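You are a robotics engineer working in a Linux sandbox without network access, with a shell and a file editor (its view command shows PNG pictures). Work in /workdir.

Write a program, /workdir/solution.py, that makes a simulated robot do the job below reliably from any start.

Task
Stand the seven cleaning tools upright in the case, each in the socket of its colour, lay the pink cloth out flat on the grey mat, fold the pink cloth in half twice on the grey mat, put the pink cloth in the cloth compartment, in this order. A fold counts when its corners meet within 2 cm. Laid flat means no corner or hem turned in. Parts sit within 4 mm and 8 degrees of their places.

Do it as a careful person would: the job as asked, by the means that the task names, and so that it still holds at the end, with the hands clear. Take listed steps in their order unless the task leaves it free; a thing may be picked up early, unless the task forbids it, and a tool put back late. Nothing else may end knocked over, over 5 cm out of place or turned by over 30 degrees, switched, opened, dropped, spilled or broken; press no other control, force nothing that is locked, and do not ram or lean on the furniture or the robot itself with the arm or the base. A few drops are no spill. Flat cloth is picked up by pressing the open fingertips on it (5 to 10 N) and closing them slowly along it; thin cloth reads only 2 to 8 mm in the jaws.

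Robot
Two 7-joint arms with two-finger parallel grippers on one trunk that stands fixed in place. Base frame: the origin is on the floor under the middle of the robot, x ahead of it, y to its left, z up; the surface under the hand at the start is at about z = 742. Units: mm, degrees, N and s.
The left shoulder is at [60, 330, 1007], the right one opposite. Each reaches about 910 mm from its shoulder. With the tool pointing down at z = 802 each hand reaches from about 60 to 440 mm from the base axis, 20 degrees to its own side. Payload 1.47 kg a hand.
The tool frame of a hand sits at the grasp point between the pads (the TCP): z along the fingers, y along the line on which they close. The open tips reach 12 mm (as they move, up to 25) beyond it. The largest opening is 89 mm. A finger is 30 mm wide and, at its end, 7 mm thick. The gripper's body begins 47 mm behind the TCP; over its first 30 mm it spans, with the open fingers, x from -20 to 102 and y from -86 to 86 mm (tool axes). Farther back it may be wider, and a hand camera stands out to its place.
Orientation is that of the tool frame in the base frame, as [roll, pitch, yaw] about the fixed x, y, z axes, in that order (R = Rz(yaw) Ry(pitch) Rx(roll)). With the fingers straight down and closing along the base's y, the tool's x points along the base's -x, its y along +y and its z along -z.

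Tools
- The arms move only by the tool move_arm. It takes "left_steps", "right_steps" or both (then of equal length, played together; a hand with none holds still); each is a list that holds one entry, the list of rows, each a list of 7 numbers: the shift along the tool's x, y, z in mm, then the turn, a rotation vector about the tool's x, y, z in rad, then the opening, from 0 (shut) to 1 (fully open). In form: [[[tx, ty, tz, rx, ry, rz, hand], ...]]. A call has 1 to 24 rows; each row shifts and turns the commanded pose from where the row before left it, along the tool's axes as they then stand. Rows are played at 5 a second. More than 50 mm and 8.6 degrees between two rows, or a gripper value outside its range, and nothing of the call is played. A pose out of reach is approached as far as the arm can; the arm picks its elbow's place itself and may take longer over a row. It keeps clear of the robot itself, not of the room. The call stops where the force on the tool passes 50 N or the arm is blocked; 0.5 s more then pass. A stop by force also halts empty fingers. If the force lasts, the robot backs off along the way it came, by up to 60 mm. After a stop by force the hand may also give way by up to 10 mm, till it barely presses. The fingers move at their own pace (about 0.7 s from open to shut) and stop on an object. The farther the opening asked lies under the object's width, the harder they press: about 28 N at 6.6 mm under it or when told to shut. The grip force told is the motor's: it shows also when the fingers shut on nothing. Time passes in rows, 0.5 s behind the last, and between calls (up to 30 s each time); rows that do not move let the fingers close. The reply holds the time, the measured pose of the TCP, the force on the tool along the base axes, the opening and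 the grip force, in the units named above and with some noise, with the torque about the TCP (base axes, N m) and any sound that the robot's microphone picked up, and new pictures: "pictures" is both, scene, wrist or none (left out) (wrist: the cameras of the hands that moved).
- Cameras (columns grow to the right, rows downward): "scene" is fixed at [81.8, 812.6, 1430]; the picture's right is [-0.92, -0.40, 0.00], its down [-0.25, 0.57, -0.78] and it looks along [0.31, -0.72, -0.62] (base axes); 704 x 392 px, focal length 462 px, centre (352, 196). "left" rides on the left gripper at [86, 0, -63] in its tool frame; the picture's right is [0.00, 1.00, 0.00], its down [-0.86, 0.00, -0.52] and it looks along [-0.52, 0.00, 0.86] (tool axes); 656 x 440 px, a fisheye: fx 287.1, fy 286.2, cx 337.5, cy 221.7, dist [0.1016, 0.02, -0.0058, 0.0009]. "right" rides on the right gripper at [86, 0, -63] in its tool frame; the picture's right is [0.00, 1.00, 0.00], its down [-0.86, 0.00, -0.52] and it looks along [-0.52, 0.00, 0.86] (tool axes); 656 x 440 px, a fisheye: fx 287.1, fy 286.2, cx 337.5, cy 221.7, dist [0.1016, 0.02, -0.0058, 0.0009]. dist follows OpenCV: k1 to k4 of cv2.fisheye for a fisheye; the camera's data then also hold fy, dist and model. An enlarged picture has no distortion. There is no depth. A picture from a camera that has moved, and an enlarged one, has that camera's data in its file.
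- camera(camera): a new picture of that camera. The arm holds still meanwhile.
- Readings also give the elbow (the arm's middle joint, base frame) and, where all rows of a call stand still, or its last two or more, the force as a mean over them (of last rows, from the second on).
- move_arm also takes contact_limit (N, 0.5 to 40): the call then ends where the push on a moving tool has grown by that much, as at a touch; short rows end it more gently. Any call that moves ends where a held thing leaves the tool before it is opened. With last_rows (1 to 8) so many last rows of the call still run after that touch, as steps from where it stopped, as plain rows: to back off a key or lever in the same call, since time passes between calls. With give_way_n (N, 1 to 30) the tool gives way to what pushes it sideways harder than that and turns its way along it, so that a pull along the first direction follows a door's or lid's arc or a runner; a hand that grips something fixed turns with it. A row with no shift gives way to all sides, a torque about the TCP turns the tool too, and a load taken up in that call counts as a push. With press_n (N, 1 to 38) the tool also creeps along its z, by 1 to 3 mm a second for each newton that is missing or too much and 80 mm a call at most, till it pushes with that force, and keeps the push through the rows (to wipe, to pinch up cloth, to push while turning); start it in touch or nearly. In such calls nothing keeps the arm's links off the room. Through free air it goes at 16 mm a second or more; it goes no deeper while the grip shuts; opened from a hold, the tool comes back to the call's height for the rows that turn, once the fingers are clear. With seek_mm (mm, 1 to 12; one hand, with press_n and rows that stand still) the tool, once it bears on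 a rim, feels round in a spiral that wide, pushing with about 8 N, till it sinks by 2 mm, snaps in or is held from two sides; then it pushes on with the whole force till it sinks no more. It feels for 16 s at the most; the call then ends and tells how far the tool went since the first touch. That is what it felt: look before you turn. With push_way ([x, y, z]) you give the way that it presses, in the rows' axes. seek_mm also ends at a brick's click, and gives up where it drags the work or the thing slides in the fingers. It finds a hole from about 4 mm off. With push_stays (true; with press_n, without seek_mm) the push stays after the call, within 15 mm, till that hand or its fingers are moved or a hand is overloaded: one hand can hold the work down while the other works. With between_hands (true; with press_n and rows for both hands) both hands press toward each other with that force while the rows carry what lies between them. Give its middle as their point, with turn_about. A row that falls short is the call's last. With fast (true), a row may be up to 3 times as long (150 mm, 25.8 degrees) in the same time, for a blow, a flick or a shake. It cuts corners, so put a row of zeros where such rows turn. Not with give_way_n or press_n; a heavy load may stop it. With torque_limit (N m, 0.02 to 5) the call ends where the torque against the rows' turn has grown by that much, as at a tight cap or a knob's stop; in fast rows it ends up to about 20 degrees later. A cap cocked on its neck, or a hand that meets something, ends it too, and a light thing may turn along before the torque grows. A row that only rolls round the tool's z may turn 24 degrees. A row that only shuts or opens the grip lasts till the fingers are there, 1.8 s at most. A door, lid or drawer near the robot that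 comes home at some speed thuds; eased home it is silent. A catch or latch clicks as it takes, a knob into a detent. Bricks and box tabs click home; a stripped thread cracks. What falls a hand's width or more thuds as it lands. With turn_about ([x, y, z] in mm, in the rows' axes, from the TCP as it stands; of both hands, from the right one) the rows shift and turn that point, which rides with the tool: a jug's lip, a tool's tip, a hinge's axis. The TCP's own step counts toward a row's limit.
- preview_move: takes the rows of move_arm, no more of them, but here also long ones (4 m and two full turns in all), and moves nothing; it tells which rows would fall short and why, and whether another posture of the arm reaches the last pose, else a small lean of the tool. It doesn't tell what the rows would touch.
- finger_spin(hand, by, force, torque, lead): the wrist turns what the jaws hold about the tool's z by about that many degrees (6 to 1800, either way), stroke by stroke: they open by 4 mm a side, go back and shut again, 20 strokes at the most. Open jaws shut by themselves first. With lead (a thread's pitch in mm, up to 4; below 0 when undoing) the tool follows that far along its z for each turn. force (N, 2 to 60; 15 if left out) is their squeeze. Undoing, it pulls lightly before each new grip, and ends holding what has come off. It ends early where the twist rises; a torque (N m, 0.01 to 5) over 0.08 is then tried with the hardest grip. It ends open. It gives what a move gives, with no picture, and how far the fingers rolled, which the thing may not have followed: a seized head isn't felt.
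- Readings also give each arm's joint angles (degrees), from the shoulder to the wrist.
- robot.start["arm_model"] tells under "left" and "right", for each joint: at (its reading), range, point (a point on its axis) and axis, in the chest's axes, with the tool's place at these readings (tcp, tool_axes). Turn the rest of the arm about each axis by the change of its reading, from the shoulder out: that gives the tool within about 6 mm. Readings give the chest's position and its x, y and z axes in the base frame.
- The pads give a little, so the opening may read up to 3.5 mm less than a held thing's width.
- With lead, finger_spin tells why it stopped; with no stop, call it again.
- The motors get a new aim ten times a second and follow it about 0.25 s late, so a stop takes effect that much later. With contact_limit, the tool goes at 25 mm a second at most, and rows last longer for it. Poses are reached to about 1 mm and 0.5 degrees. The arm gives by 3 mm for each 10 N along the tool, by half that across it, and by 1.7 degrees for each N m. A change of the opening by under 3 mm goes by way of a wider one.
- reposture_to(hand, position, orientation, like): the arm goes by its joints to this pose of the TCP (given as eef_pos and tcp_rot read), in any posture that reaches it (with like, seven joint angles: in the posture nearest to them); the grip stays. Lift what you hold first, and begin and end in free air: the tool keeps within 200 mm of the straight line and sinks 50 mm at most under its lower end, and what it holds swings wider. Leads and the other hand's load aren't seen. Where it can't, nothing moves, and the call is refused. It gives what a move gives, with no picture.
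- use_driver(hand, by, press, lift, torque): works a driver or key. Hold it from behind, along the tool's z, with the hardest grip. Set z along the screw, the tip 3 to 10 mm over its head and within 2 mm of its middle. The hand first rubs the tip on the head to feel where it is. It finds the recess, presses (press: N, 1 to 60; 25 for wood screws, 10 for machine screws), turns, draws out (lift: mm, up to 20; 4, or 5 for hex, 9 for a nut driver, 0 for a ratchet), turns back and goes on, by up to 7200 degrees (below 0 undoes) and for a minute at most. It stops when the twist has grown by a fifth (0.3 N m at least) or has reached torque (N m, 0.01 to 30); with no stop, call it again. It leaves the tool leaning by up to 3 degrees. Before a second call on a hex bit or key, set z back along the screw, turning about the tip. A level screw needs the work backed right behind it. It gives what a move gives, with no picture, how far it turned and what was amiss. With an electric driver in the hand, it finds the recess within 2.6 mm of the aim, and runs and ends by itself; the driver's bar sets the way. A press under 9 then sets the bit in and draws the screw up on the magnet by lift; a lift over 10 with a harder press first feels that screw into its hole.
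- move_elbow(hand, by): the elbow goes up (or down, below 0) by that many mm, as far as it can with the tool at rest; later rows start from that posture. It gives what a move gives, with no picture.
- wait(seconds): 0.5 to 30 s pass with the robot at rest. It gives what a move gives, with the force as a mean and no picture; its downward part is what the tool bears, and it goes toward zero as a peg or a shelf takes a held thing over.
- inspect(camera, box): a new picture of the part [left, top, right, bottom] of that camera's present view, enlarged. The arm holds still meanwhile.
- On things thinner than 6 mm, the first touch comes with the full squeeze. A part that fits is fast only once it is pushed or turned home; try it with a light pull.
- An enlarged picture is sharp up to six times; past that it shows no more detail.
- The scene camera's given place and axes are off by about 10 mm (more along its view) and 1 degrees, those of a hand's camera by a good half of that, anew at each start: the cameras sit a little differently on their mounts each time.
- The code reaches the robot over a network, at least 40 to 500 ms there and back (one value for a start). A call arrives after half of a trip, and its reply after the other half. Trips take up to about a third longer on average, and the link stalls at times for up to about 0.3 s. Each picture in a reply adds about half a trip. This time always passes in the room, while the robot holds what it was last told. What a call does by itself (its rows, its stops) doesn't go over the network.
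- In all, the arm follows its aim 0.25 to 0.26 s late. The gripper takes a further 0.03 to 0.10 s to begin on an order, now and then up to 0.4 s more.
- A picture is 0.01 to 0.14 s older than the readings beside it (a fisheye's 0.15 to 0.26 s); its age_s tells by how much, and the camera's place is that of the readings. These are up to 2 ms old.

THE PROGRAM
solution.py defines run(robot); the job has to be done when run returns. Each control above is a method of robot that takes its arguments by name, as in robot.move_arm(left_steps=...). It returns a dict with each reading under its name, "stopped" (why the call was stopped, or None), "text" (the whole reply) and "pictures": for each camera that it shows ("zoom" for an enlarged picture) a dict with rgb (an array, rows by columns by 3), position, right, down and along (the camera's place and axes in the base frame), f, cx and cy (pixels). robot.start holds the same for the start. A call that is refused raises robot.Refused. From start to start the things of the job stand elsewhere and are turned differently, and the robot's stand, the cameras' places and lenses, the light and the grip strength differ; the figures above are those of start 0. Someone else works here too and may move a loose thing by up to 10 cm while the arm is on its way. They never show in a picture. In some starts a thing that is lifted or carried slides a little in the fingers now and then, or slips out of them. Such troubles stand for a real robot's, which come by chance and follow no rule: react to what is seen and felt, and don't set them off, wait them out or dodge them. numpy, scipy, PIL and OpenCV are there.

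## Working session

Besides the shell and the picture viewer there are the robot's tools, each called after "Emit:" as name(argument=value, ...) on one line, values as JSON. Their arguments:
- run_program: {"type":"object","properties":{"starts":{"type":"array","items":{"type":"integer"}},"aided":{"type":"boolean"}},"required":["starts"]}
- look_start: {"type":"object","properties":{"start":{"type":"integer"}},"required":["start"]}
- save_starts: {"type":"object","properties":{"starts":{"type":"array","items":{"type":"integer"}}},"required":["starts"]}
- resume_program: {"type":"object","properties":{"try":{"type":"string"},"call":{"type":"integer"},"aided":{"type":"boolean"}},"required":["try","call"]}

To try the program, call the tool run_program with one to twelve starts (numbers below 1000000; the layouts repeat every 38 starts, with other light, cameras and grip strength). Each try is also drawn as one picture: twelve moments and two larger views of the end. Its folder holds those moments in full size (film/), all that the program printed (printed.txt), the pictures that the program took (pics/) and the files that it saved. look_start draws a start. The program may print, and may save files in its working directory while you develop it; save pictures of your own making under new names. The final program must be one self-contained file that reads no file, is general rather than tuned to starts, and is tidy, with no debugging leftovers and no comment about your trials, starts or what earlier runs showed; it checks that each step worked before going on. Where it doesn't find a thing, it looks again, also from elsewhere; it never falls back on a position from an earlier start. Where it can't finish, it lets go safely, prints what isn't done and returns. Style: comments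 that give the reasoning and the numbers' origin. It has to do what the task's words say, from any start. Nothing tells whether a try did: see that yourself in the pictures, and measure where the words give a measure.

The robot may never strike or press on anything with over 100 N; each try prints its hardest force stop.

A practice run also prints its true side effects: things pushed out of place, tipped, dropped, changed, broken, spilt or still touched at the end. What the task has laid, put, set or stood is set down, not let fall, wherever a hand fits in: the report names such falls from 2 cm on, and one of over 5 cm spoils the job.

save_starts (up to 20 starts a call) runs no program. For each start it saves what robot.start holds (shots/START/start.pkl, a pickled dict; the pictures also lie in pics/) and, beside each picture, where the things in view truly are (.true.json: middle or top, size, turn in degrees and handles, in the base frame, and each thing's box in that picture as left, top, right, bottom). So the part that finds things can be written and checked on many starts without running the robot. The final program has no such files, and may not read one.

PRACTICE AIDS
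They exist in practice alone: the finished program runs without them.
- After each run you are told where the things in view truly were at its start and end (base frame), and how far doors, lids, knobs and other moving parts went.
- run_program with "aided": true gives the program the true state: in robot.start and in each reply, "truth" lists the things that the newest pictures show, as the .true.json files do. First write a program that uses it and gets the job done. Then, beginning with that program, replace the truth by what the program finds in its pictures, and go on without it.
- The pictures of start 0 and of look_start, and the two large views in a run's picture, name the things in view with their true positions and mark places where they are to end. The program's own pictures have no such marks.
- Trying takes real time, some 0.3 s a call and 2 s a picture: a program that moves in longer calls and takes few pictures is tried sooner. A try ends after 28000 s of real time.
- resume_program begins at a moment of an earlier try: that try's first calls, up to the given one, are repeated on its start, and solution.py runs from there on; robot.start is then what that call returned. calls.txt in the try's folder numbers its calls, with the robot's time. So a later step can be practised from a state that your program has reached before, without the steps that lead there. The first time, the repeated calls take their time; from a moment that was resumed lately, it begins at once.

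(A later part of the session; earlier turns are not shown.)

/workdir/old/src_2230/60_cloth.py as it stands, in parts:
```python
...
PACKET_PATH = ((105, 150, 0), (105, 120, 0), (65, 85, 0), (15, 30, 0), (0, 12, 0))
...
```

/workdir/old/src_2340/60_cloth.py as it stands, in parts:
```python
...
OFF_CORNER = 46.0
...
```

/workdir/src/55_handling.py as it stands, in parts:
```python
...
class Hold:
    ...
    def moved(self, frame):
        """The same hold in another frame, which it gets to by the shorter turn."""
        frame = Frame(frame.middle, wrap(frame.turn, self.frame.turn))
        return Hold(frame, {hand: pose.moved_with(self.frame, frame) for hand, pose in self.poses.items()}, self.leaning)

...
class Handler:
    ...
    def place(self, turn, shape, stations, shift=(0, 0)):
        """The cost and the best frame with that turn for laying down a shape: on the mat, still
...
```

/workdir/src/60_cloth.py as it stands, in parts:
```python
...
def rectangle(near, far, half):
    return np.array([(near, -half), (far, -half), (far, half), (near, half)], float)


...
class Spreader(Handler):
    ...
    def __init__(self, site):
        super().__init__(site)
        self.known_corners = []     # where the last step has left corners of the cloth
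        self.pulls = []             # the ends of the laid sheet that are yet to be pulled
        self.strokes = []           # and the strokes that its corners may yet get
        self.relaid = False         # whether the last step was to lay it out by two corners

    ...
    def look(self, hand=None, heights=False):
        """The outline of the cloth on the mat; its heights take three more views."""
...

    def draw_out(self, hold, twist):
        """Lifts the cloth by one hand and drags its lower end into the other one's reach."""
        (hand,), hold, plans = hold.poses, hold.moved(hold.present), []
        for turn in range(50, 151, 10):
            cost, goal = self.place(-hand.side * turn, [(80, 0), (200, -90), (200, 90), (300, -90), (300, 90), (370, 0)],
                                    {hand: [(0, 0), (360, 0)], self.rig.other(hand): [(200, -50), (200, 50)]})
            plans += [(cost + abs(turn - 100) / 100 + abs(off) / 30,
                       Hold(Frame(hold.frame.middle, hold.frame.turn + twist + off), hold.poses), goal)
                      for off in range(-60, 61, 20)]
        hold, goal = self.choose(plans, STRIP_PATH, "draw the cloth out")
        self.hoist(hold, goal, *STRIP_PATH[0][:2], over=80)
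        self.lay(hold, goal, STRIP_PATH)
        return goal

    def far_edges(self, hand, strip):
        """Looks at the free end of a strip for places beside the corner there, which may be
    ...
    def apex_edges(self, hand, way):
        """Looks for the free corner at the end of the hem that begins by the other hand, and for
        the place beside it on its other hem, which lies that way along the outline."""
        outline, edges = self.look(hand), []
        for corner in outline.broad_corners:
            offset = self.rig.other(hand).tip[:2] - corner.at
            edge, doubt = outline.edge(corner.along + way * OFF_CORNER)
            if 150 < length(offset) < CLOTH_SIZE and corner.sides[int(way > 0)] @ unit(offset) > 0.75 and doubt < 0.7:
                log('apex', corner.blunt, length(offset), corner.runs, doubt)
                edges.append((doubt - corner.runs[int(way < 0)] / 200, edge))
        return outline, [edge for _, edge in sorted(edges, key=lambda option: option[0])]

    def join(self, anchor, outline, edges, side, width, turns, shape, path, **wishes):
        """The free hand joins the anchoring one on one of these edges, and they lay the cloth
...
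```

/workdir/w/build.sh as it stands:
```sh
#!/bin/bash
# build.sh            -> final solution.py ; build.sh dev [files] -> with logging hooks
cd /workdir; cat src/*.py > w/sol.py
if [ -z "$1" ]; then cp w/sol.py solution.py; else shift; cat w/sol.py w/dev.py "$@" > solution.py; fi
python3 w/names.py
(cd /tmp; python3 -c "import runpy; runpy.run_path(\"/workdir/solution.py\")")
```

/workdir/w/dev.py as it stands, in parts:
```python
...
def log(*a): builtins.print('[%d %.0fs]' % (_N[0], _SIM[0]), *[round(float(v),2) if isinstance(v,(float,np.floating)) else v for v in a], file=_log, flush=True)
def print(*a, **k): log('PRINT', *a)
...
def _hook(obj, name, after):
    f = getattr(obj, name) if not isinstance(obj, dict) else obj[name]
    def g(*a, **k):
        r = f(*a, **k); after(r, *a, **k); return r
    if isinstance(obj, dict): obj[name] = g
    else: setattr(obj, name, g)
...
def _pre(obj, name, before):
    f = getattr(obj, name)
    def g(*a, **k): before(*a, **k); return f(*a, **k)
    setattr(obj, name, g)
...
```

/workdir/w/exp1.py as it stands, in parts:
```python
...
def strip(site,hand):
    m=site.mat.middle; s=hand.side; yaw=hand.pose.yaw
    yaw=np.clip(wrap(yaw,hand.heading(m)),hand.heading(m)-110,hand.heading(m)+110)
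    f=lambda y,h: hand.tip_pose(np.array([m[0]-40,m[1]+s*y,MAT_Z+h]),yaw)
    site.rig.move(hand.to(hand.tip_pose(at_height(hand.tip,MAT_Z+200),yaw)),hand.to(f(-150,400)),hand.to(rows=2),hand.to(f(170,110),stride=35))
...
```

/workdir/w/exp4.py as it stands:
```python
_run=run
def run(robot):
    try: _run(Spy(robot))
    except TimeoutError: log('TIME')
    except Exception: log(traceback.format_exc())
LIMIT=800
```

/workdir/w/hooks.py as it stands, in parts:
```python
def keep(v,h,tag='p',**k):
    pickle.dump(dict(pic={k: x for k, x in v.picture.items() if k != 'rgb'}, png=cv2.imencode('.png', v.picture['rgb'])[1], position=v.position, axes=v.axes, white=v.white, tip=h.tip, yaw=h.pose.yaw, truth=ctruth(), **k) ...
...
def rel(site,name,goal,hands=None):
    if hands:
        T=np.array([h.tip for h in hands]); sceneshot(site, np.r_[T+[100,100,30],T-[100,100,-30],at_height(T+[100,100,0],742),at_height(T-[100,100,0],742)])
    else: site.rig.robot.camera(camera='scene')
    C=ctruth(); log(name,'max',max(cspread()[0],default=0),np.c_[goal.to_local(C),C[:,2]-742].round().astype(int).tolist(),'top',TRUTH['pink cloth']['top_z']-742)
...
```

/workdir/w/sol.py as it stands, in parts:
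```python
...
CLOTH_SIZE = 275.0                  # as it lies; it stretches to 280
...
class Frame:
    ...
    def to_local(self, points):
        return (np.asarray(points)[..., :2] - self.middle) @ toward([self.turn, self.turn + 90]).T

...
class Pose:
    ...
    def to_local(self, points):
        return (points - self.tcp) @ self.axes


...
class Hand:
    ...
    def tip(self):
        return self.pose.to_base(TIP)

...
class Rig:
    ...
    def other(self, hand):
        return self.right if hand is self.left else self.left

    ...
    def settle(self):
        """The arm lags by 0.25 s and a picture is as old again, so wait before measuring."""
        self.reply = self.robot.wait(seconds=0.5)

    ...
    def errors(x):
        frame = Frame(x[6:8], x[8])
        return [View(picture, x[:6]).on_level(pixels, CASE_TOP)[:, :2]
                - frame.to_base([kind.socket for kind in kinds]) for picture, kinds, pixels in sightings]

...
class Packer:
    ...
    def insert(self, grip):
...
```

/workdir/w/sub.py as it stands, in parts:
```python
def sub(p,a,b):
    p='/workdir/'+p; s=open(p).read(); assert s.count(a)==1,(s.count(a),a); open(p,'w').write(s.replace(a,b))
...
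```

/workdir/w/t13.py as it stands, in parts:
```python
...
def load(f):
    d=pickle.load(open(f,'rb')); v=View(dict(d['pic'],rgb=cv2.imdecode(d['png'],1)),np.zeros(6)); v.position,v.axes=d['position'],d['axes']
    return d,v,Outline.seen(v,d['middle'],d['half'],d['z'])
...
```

```bash
cd /workdir; F=""; for r in 077_start55 081_start55 081_start51 077_start74; do n=$(grep -m1 '\] fold \[' runs/$r/log.txt | sed -E 's/^\[([0-9]+).*/\1/'); F="$F $(ls runs/$r/o*.png | awk -v n=$n '{k=substr($0,length($0)-7,4)+0; if(k>=n-1 && c<3){print; c++}}')"; echo == $r; grep -B3 -m1 '\] fold \[' runs/$r/log.txt | grep -E 'flat|outline' | cut -c1-200;  sed -n '/\] fold \[/,$p' runs/$r/log.txt | grep -m2 "press_n" | sed -E 's/J\[[^]]*\]//g' | cut -c1-250; done; python3 w/mont.py 6 330 $F
```

```text
== 077_start55
[315 484s] outline area 1.02 open 1.0 top 752.0 truth [[688, 36, 747], [424, 34, 752], [407, -236, 743], [679, -240, 743]]
[315 484s] flat? 1.02 [277.  279.2 276.2 276.6] [0.7 5.4 0.6 6.4]
[324 502s]   . e_arm 8 {'press_n': 8.0} 4r L [550.7  19.1 767.6] F[-1.5  2.3  6.5] M[-10 -16  -3] rot[11.8  0. ] g55.8/3  R [ 545.6 -222.3  767.2] F[-1.8 -0.1  8.1] M[27 -9  6] rot[11.9  0.1] g58.4/2   
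[325 510s]   . e_arm 12 {'press_n': 8.0} 20r L [550.3  17.4 770.8] F[-1.2  0.4  9.1] M[-3 -9 -4] rot[12.2 -0.3] g9.2/28  R [ 545.  -222.1  769.9] F[-3.7 -0.3  8.4] M[12 -6  8] rot[12.   0.3] g5.4/4   
== 081_start55
[338 529s] outline area 1.02 open 1.0 top 755.0 truth [[676, 50, 746], [410, 34, 755], [414, -239, 743], [683, -226, 743]]
[338 529s] flat? 1.02 [271.8 280.9 280.7 276.7] [0.3 3.2 3.2 4. ]
[347 546s]   . e_arm 8 {'press_n': 8.0} 7r L [539.6  26.4 767.3] F[-0.7  0.6  5.5] M[-6 -3  1] rot[11.8 -0.3] g56.3/1  R [ 551.1 -214.2  766.9] F[-1.7 -0.9  8. ] M[ 28 -11   0] rot[11.5 -0.4] g58.3/2   
[348 556s]   . e_arm 12 {'press_n': 8.0} 32r L [540.6  25.3 770.5] F[-0.3 -0.4  9.1] M[-6 -4  1] rot[12.  -0.7] g9.8/26  R [ 551.1 -213.   770.8] F[-1.4  0.   9.3] M[12  3 -1] rot[11.9  0.1] g4.3/8   
== 081_start51
[450 720s] outline area 1.02 open 1.0 top 751.0 truth [[254, -36, 743], [281, -307, 751], [553, -285, 744], [530, -12, 743]]
[450 720s] flat? 1.02 [272.1 280.  277.7 277.6] [3.3 2.8 2.1 0.3]
[459 736s]   . e_arm 8 {'press_n': 8.0} 8r L [394.  -40.  766.7] F[0.  2.3 6.2] M[ -8 -12   2] rot[12.4 -0.1] g57.6/1  R [ 419.  -283.3  766.3] F[-0.4  0.2 10.1] M[-2 -6  1] rot[11.5  0.3] g58.7/2   
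[460 746s]   . e_arm 12 {'press_n': 8.0} 35r L [397.2 -41.4 770.6] F[3.  0.5 7.5] M[12 -8  6] rot[12.6 -0.6] g5.3/5  R [ 417.3 -284.6  770.2] F[-1.2  0.4  8.4] M[ 6 -3  1] rot[11.7  0. ] g7.0/5   
== 077_start74
[481 765s] outline area 1.02 open 1.0 top 752.0 truth [[723, 48, 743], [738, -221, 743], [469, -253, 748], [447, 23, 743]]
[481 765s] flat? 1.02 [278.9 276.1 278.3 279.4] [0.4 7.  0.1 1.6]
[490 780s]   . e_arm 8 {'press_n': 8.0} 4r L [587.4  15.4 767.3] F[-3.1  1.7  9.1] M[-20 -13  -6] rot[12.5 -0.1] g58.3/4  R [ 607.5 -224.6  767. ] F[-1.2 -2.7  7.5] M[  8 -15   2] rot[12.   0.2] g58.8/2   
[491 789s]   . e_arm 12 {'press_n': 8.0} 20r L [588.4  14.8 770.6] F[-1.9 -0.1  9. ] M[-5 -7 -3] rot[12.6 -0.2] g2.6/28  R [ 609.6 -223.1  770.4] F[ 1.3 -0.9  9.2] M[ -4 -10  -4] rot[11.6  0.4] g4.0/3   
```

View /workdir/w/a.png

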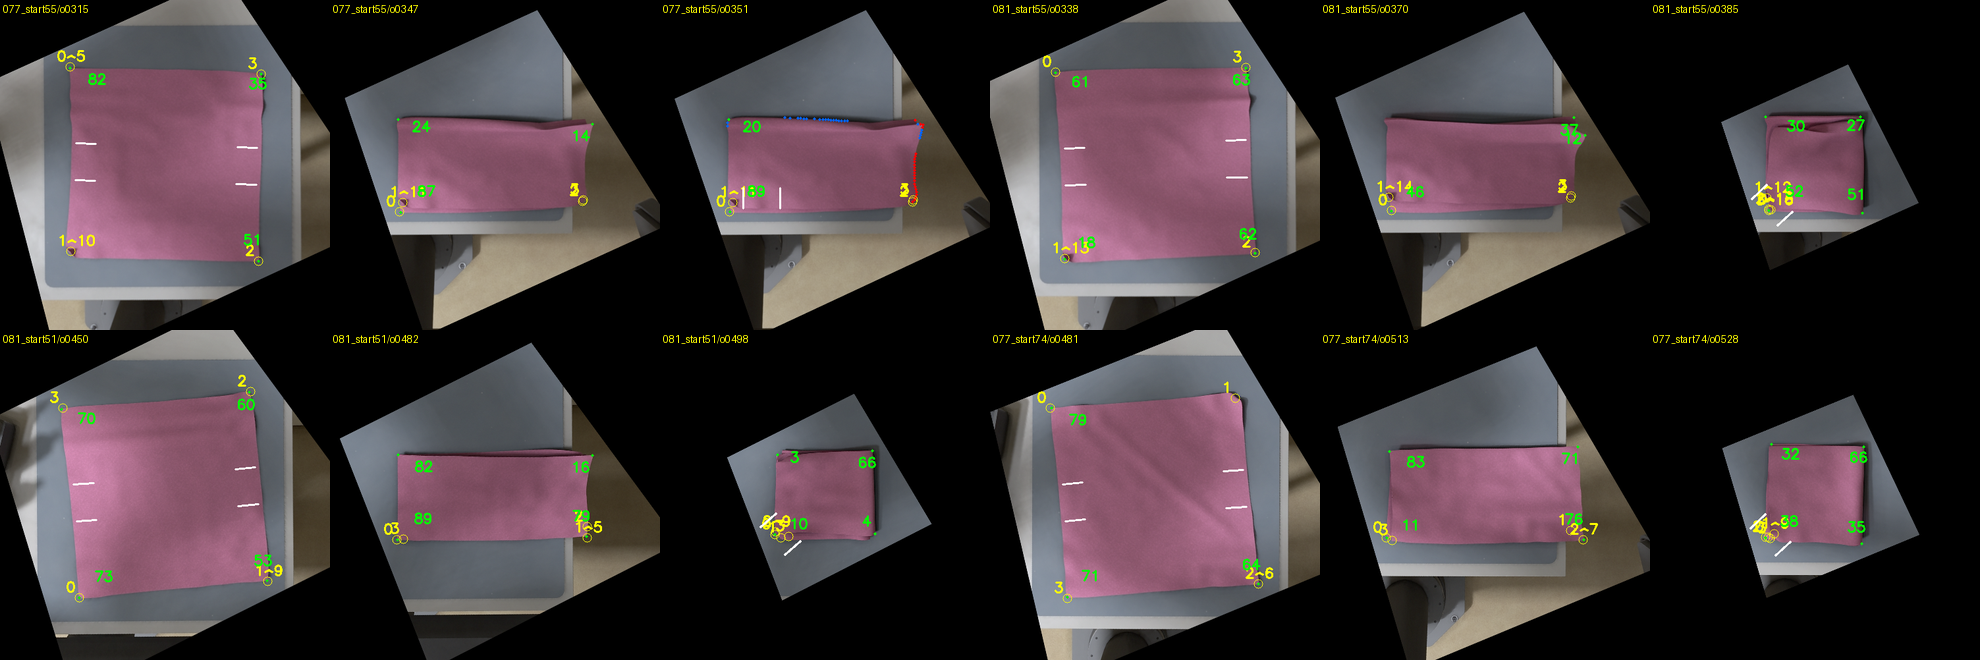

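```bash
cd /workdir
for s in 54 65; do echo == $s; grep -E '\] (anchor|far|apex|taut|pinched|PRINT|end|flat\?|pull)' runs/081_start$s/log.txt | sed -E 's/^\[([0-9]+) [0-9]+s\]/\1/' | cut -c1-130; done; python3 w/mont.py 7 280 runs/081_start54/o*.png runs/081_start65/o*.png
```

```text
== 54
223 flat? 0.24 [122.7 170.  181.2  88.6] [ 3.2 23.1 11.8 11. ]
237 anchor right 1 [ 672.1 -222.7]
246 pinched r 1.5 corner [-33.9 -15.3  21. ]
249 PRINT Setback: stopped in row 6 (right hand): the held thing left the tool; the commanded pose is now the measured one
256 flat? 0.18 [ 80.3 181.9  79.9 159.7] [ 8.9  9.3  8.5 17.3]
269 anchor right 1 [ 617.  -152.3]
279 pinched r 3.6 corner [26.2 -0.1 -8. ]
285 far 160.68 [(np.float64(0.39), array([158.2, -28.1]), array([150.5,  16. ]))] [np.float64(0.24), np.float64(0.22), np.float64(
293 far 159.05 [] [np.float64(0.48), np.float64(1.26)]
301 far 177.0 [(np.float64(0.51), array([176.2,  16.2]), array([34., 30.]))] [np.float64(0.22), np.float64(0.37), np.float64(0.22)
302 PRINT Setback: the second hand found no place on the cloth
314 flat? 0.29 [136.2 188.9  85.3 238.2] [20.  20.9  9.4  4.5]
327 anchor right 1 [ 552.4 -272. ]
336 pinched r 3.2 corner [50.7 39.8 40.8]
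343 PRINT Setback: the cloth hangs bunched up
356 flat? 0.22 [166.1 159.3  94.  106.6] [ 0.2 17.   5.1  7.9]
369 anchor right 1 [ 634.1 -391.7]
378 pinched r 3.2 corner [-27.8  13.1   4.9]
385 far 198.53 [(np.float64(0.27), array([170.5, -84.3]), array([27. , 78.5]))] [np.float64(0.82), np.float64(0.13), np.float64(0.
393 far 194.6 [(np.float64(0.21), array([ 146.3, -116.4]), array([44.5, 85. ]))] [np.float64(0.8), np.float64(0.08), np.float64(0.
401 far 200.38 [] [np.float64(0.15), np.float64(0.18)]
402 PRINT Setback: the second hand found no place on the cloth
414 flat? 0.41 [250.1  95.8 174.6 279.7] [25.4  2.4  3.7 18.2]
427 anchor right 1 [ 711.5 -239.2]
436 pinched r 2.3 corner [-15.3 -19.3   7.1]
443 far 238.13 [(np.float64(0.46), array([237.7,   9.9]), array([24., 52.])), (np.float64(0.32), array([230.8, -42.4]), array([ 52
== 65
218 flat? 0.27 [161.9  79.8 161.  198.5] [10.4 16.3  3.1 31.2]
232 anchor right 1 [ 604.5 -113.5]
241 pinched r 3.3 corner [-14.  -13.8  23.6]
248 far 269.29 [(np.float64(0.6), array([268.1, -24.8]), array([103., 110.]))] [np.float64(0.04), np.float64(0.1), np.float64(0.04
256 pinched l 2.3 corner [-25.  -32.2  17.8]
259 taut 300.0 284.06
275 flat? 0.49 [235.7  69.1 273.5 288.3] [15.8  6.7  3.7 14.2]
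288 anchor right 1 [623.6  13.6]
297 pinched r 2.8 corner [-27.3 -14.5  19.7]
304 far 292.68 [(np.float64(0.86), array([292.6,  -1.2]), array([91.5, 75. ]))] [np.float64(0.32), np.float64(0.12), np.float64(0.
312 pinched l 3.6 corner [-21.2  24.1  -2.3]
315 taut 300.0 279.79
323 apex 0.58 213.81 [208.  238.5] 0.1
331 pinched l 3.7 corner [-18.   -0.3  -5.5]
334 taut 245.0 197.9
344 flat? 0.46 [108.5 286.6 200.4 172. ] [12.5 17.  10.7 36.6]
357 end [430.9 -18.5] [ 456.7 -284.1] (np.float64(0.11967981872929889), np.float64(0.8565828342482736)) 0.42
357 anchor right 1 [600.9   8.8]
366 pinched r 2.6 corner [11.3 15.5 21.2]
373 far 278.35 [(np.float64(0.86), array([267.9, -75.6]), array([176.5,  71.5]))] [np.float64(0.28), np.float64(0.12), np.float64(
381 pinched l 4.4 corner [-19.8  13.2  23.6]
384 taut 300.0 298.24
392 apex 2.24 203.0 [203.5 254. ] 0.02
400 pinched l 3.7 corner [-24.2  18.1 -10.2]
403 taut 245.0 189.61
413 flat? 0.67 [246.5 203.2 238.4 208.1] [2.9 0.4 2.1 4.3]
```

View /workdir/w/a.png

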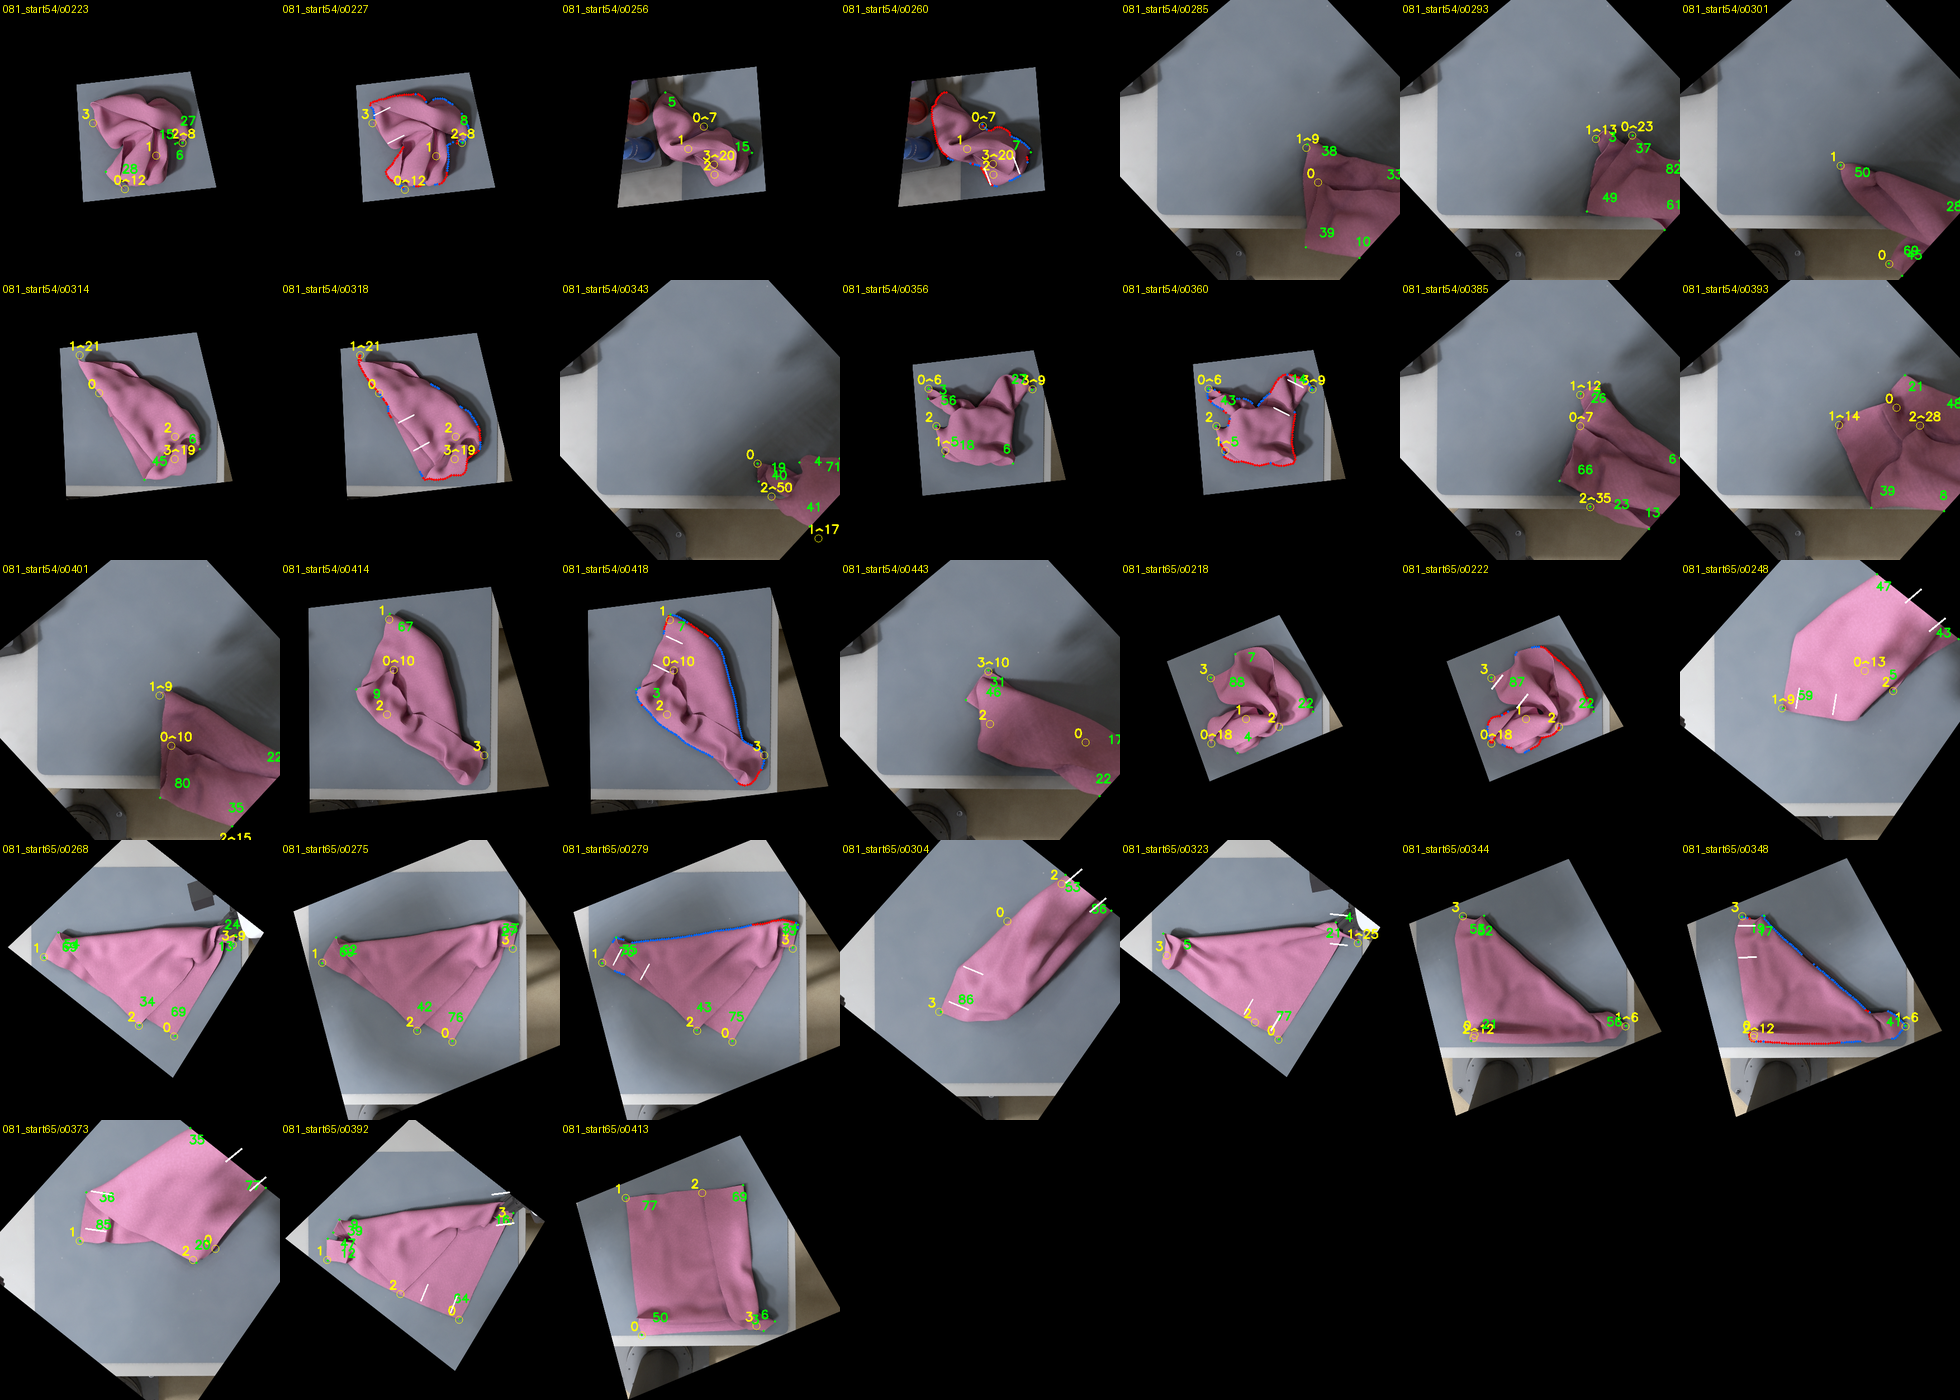

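```bash
cd /workdir; grep -B7 -m1 'PRINT Setback: stopped' runs/081_start51/log.txt | cut -c1-330; cat runs/081_start51/printed.txt | head; cat w/t12.py | cut -c1-220
```

```text
[330 533s]   . e_arm 10  2r R [270.4 -84.7 838.2] F[ 0.5 -0.4 -0.2] g0.0/23 J[ 35 -21  19 163  -1  30 -36]  
[331 534s]   . e_arm 1  1r L [ 359.7  498.8 1029. ] F[0.2 0.2 0.1] g88.3/0 J[ 10 -32 -32 131 -17  77  12]  
[332 539s]   . e_arm 19  5r L [516.6 -86.2 840.9] F[-0.8  0.3  0.4] g0.0/21 J[ 48  32  -9  97  17  46 -60]  
[335 542s]   . e_arm 4  2r L [499.4 -84.2 785.6] F[-0.4  0.  -0.6] g0.0/21 J[ 47  35  -6 102  19  38 -62] R [286.3 -83.3 785.1] F[ 0.6 -0.6  0.3] g0.0/23 J[ 26  -7  24 162 -16  17 -26]  
[336 544s]   . e_arm 2  2r L [499.6 -84.1 773.1] F[ 0.5 -0.4  0.5] g0.0/21 J[ 47  36  -6 102  18  37 -62] R [284.9 -83.1 774.6] F[ 0.3 -0.4 -0.3] g0.0/23 J[ 23  -4  25 162 -22  14 -21]  
[337 546s]   . e_arm 8 {'press_n': 5.0} 6r L [499.8 -84.7 769.7] F[-2.7  2.5  6. ] M[ -4 -11  -5] rot[ 9.7 -0.1] g0.0/21 J[ 47  37  -6 102  18  36 -62] R [285.9 -82.5 768.4] F[-0.4 -0.2  0.2] M[-2 -2  3] rot[ 1.  10.3] g0.0/23 J[ 22  -2  25 162 -27  14 -17]  
[338 547s]   . e_arm 11 {'press_n': 5.0} 3r L [500.6 -78.7 770. ] F[-0.9  0.7  0.4] M[ 3 -2  4] rot[10.1 -0.2] g0.0/21 J[ 46  36  -6 103  19  36 -63] R [285.5 -72.5 767.9] F[-2.5 -0.4  5.6] M[11 -7  3] rot[ 1.  10.3] g0.0/23 J[ 22   0  26 160 -28  14 -15]  stopped in row 4 (right hand): the force on the tool passed its limit at 
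[338 547s] PRINT Setback: stopped in row 4 (right hand): the force on the tool passed its limit at 50 N (the readings are from after the stop); the commanded pose is now the measured one
from t8 import *
import sol
def go(s,off):
    site=dry(s); site.tools={k:site.socket(k) for k in KINDS}; f=Folder(site); out=[]; rig=site.rig
    sol.log=lambda *a: a[0]=='flip' or out.append(' '.join('%.1f'%v if isinstance(v,float) else str(np.round(v).astype(int)) if isinstance(v,(list,np.ndarray)) else str(v) for v in a))
    sol.Outline.still_in=sol.Site.check_case=lambda *a: True; sol.Hand.look=sol.Hand.look_closely=lambda *a: None
    G=[]; lay=f.lay
    def lay2(h,g,p): G.append(g); lay(h,g,p)
    f.lay=lay2; t=time.time(); fp=f.flip_poses; F=[]
    def fp2(*a): F.append(fp(*a)); return F[-1]
    f.flip_poses=fp2
    try:
        f.fold_once(poly(site.mat.to_base(off+rectangle(-HALF,HALF,HALF)))); rig.rest(rig.left); rig.rest(rig.right)
        P=G[-1].to_base(rectangle(-24,112,HALF)); f.fold_again(poly(P)); out.append(str([int(shortfall(i)) for i in F[-1]]))
        P[:,1]=np.maximum(P[:,1],P[:,1].mean()); rig.rest(rig.right); f.stow(poly(P))
    except Setback as e: out.append('SETBACK %s'%e)
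    print(s,site.mat.middle,' '.join(out).replace('  ',' ').replace('[ ','['),'sim %d cpu %d'%(rig.robot.n,time.time()-t))
for s in map(int,sys.argv[1:]): go(s,np.array([25,0]))
```

```bash
cd /workdir; python3 - <<'E'
import glob,re,collections,numpy as np
c=collections.Counter()
for f in sorted(glob.glob('runs/0[5-8]*/log.txt')):
    for l in open(f):
        for m in re.finditer(r'([LR]) \[([^\]]*)\] F.*?J\[([^\]]*)\]',l):
            J=[int(x) for x in m.group(3).split()]
            if J[3]>=155: c[J[3]]+=1
        if 'passed its limit' in l and '. e_arm' in l or 'blocked' in l and '. e_arm' in l: print(f[5:16],re.sub(r'(F|M|rot)\[[^\]]*\]','',l)[:200].strip())
print(sorted(c.items()))
import pickle
m=pickle.load(open('shots/0/start.pkl','rb'))['arm_model']['right']
print([j['range'] for j in (m['joints'] if 'joints' in m else m)])
E
```

```text
077_start74 [348 518s]   . e_arm 24  3r R [ 562.8 -145.9  874.8]  g2.8/4 J[ 44  14 -26 121  19  38 -42]  stopped in row 5 (right hand): the force on the tool passed its limit at 50 N (the readings are from after
081_start51 [338 547s]   . e_arm 11 {'press_n': 5.0} 3r L [500.6 -78.7 770. ]    g0.0/21 J[ 46  36  -6 103  19  36 -63] R [285.5 -72.5 767.9]    g0.0/23 J[ 22   0  26 160 -28  14 -15]  stopped in row 4 (right han
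[(155, 46), (156, 57), (157, 36), (158, 34), (159, 25), (160, 45), (161, 43), (162, 61), (163, 31), (164, 32), (165, 39), (166, 51), (167, 27), (168, 7), (170, 2)]Traceback (most recent call last):
  File "<stdin>", line 12, in <module>
TypeError: string indices must be integers, not 'str'
```

```bash
cd /workdir; grep -h 'passed its limit' -B3 runs/077_start74/log.txt | head -5 | cut -c1-420; grep -h 'e_arm.*passed its limit' runs/081_start51/log.txt | cut -c240-700; python3 - <<'E'
import pickle
m=pickle.load(open('/workdir/shots/0/start.pkl','rb'))['arm_model']['right']
print({k:(v['range'] if isinstance(v,dict) else '') for k,v in m.items()})
E
```

```text
[346 515s]   . e_arm 12 {'press_n': 8.0} 18r R [ 550.6 -157.5  770.5] F[-0.7  1.9  6.7] M[ 8 -6  3] rot[12.2  0.3] g2.8/4 J[ 39  24 -19 126  34  23 -55]  
[347 517s]   . e_arm 4  3r R [ 550.  -158.9  796.5] F[-1.2  0.5  0.1] g2.8/4 J[ 41  21 -22 126  30  26 -51]  
[347 517s] pinched r 2.8 corner [-29.   -9.8  19.3]
[348 518s]   . e_arm 24  3r R [ 562.8 -145.9  874.8] F[-0.7  0.4 -0.7] g2.8/4 J[ 44  14 -26 121  19  38 -42]  stopped in row 5 (right hand): the force on the tool passed its limit at 50 N (the readings are from after the
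[348 518s] PRINT Setback: stopped in row 5 (right hand): the force on the tool passed its limit at 50 N (the readings are from after the stop); the commanded pose is now the measured one
160 -28  14 -15]  stopped in row 4 (right hand): the force on the tool passed its limit at 50 N (the readings are from after the
{'at': '', 'range': '', 'point': '', 'axis': '', 'slides': '', 'tcp': '', 'tool_axes': ''}
```

```bash
cd /workdir; python3 - <<'E'
import sys; sys.path.insert(0,'/workdir/w')
from sub import sub
f='src/60_cloth.py'
sub(f,'''    def draw_out(self, hold, twist):
        """Lifts the cloth by one hand and drags its lower end into the other one's reach."""
        (hand,), hold, plans = hold.poses, hold.moved(hold.present), []
        for turn in range(50, 151, 10):
            cost, goal = self.place(-hand.side * turn, [(80, 0), (200, -90), (200, 90), (300, -90), (300, 90), (370, 0)],
                                    {hand: [(0, 0), (360, 0)], self.rig.other(hand): [(200, -50), (200, 50)]})
''','''    def draw_out(self, hold, twist, extent):
        """Lifts the cloth by one hand and drags its lower end, which is expected to trail that
        far behind, into the other one's reach."""
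        (hand,), hold, plans = hold.poses, hold.moved(hold.present), []
        shape = [(80, 0), *rectangle(extent - 80, extent + 20, 90), (extent + 90, 0)]
        stations = {hand: [(0, 0), (360, 0)], self.rig.other(hand): [(extent - 80, -50), (extent - 80, 50)]}
        for turn in range(50, 151, 10):
            cost, goal = self.place(-hand.side * turn, shape, stations)
''')
sub(f,'''        self.known_corners = []
        for twist in (0, 60, -60):
            seen = self.far_edges(second, self.draw_out(anchor, twist))
            if self.join(anchor, *seen, way,''','''        self.known_corners, extent = [], CLOTH_SIZE + 5
        for twist in (0, 60, -60):
            strip = self.draw_out(anchor, twist, extent)
            outline, edges = self.far_edges(second, strip)
            extent = min(extent - 30, strip.to_local(outline.points)[:, 0].max())
            if self.join(anchor, outline, edges, way,''')
sub(f,'''        the place beside it on its other hem, which lies that way along the outline."""
        outline, edges = self.look(hand), []
        for corner in outline.broad_corners:
            offset = self.rig.other(hand).tip[:2] - corner.at
            edge, doubt = outline.edge(corner.along + way * OFF_CORNER)
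''','''        the place beside it on its other hem, which lies that way along the outline. Where the
        triangle's second layer is in the way there, the first hem has to do."""
        outline, edges = self.look(hand), []
        for corner, hem in itertools.product(outline.broad_corners, (way, -way)):
            offset = self.rig.other(hand).tip[:2] - corner.at
            edge, doubt = outline.edge(corner.along + hem * OFF_CORNER)
''')
sub(f,'''log('apex', corner.blunt,''','''log('apex', hem * way, corner.blunt,''')
sub(f,'''edges.append((doubt - corner.runs[int(way < 0)] / 200, edge))''','''edges.append((doubt - corner.runs[int(way < 0)] / 200 + 2 * (hem != way), edge))''')
E
cat >> w/hooks.py <<'E'
_hook(Folder,'pat',lambda r,s,h,fr,*a:a or rel(s.site,'PATTED',s.site.mat))
def _hang(s,hold,g,path):
    if path==PACKET_PATH: s.rig.settle(); keep(s.rig.left.look(),s.rig.left,'h')
_pre(Handler,'lay',_hang)
E
echo 'LIMIT=900' > w/exp4.py; w/build.sh dev w/hooks.py w/exp4.py; cd w; python3 t12.py 0 9 10 11 12 14 15 16 18 19 21 23 24 25 32 2>&1 | cut -c1-170; cat t15.py | cut -c1-200
```

```text
0 [ 410. -155.] fold [8 -76] 180 1 [12 12] 0.0 [0, 0, 0, 0, 0, 0, 0] stow -45.3 -133.0 -135.0 1 [3] [0 0 0 0 0 0] sim 137 cpu 0
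9 [ 510. -155.] fold [-52 -76] 180 1 [12 12] 6.0 [0, 0, 0, 0, 0, 0, 0] stow -45.3 -120.0 -45.0 1 [3] [0 0 0 0 0 0] sim 137 cpu 0
10 [ 560. -105.] fold [-52 -76] 180 1 [12 12] 9.0 [0, 0, 0, 0, 0, 0, 0] stow -45.3 -243.0 -135.0 1 [3] [0 0 0 0 0 0] sim 140 cpu 0
11 [610.  45.] fold [-52 -76] 180 1 [12 12] 15.0 [0, 0, 0, 0, 0, 17, 20] stow -45.3 -231.0 -135.0 1 [3] [0 0 0 0 0 3] sim 137 cpu 0
12 [ 510. -155.] fold [-52 -76] 180 1 [12 12] 6.0 [0, 0, 0, 0, 0, 0, 0] stow -45.3 -156.0 -45.0 1 [3] [0 0 0 0 0 0] sim 138 cpu 0
14 [560. -55.] fold [-52 -76] 180 1 [12 12] 6.0 [0, 0, 0, 0, 0, 0, 0] stow -45.3 95.0 135.0 1 [3] [0 0 0 0 0 0] sim 138 cpu 0
15 [ 560. -105.] fold [-52 -76] 180 1 [12 12] 9.0 [0, 0, 0, 0, 0, 0, 0] stow -45.3 111.0 135.0 1 [3] [0 0 0 0 0 0] sim 139 cpu 0
Traceback (most recent call last):
  File "/workdir/w/t12.py", line 18, in <module>
    for s in map(int,sys.argv[1:]): go(s,np.array([25,0]))
                                    ~~^^^^^^^^^^^^^^^^^^^^
  File "/workdir/w/t12.py", line 14, in go
    P=G[-1].to_base(rectangle(-24,112,HALF)); f.fold_again(poly(P)); out.append(str([int(shortfall(i)) for i in F[-1]]))
      ~^^^^
IndexError: list index out of range
import sys; sys.path.insert(0,'/workdir/w')
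from t13 import *
for pat in sys.argv[1:]:
  for f,tip,way,w,res in apexviews(pat):
    d,v,o=load(f); C=d['truth']; r=[]
    for c in o.broad_corners:
        off=tip[:2]-c.at; fa=c.sides@unit(off)
        if 150<length(off)<310 and fa.max()>.7:
            r.append('%s d%d f%.2f a%d e%.1f w%d h%d'%('T%d'%np.argmin(length(C[:,:2]-c.at)) if length(C[:,:2]-c.at).min()<22 else '--',length(off),fa.max(),c.angle,o.edge(c.along+(1,-1)[np.argmin(fa)
    print(f[14:17]+f[23:-4],way,w,res[-2:],r)
```

```bash
cd /workdir; wc -l src/*; cat w/t12.py
```

```text
   252 src/10_base.py
   208 src/20_rig.py
   142 src/30_find.py
   141 src/32_toolsee.py
   252 src/35_site.py
   241 src/40_tools.py
   199 src/50_clothsee.py
   253 src/55_handling.py
   368 src/60_cloth.py
   181 src/65_fold.py
    36 src/70_run.py
  2273 total
from t8 import *
import sol
def go(s,off):
    site=dry(s); site.tools={k:site.socket(k) for k in KINDS}; f=Folder(site); out=[]; rig=site.rig
    sol.log=lambda *a: a[0]=='flip' or out.append(' '.join('%.1f'%v if isinstance(v,float) else str(np.round(v).astype(int)) if isinstance(v,(list,np.ndarray)) else str(v) for v in a))
    sol.Outline.still_in=sol.Site.check_case=lambda *a: True; sol.Hand.look=sol.Hand.look_closely=lambda *a: None
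    G=[]; lay=f.lay
    def lay2(h,g,p): G.append(g); lay(h,g,p)
    f.lay=lay2; t=time.time(); fp=f.flip_poses; F=[]
    def fp2(*a): F.append(fp(*a)); return F[-1]
    f.flip_poses=fp2
    try:
        f.fold_once(poly(site.mat.to_base(off+rectangle(-HALF,HALF,HALF)))); rig.rest(rig.left); rig.rest(rig.right)
        P=G[-1].to_base(rectangle(-24,112,HALF)); f.fold_again(poly(P)); out.append(str([int(shortfall(i)) for i in F[-1]]))
        P[:,1]=np.maximum(P[:,1],P[:,1].mean()); rig.rest(rig.right); f.stow(poly(P))
    except Setback as e: out.append('SETBACK %s'%e)
    print(s,site.mat.middle,' '.join(out).replace('  ',' ').replace('[ ','['),'sim %d cpu %d'%(rig.robot.n,time.time()-t))
for s in map(int,sys.argv[1:]): go(s,np.array([25,0]))
```

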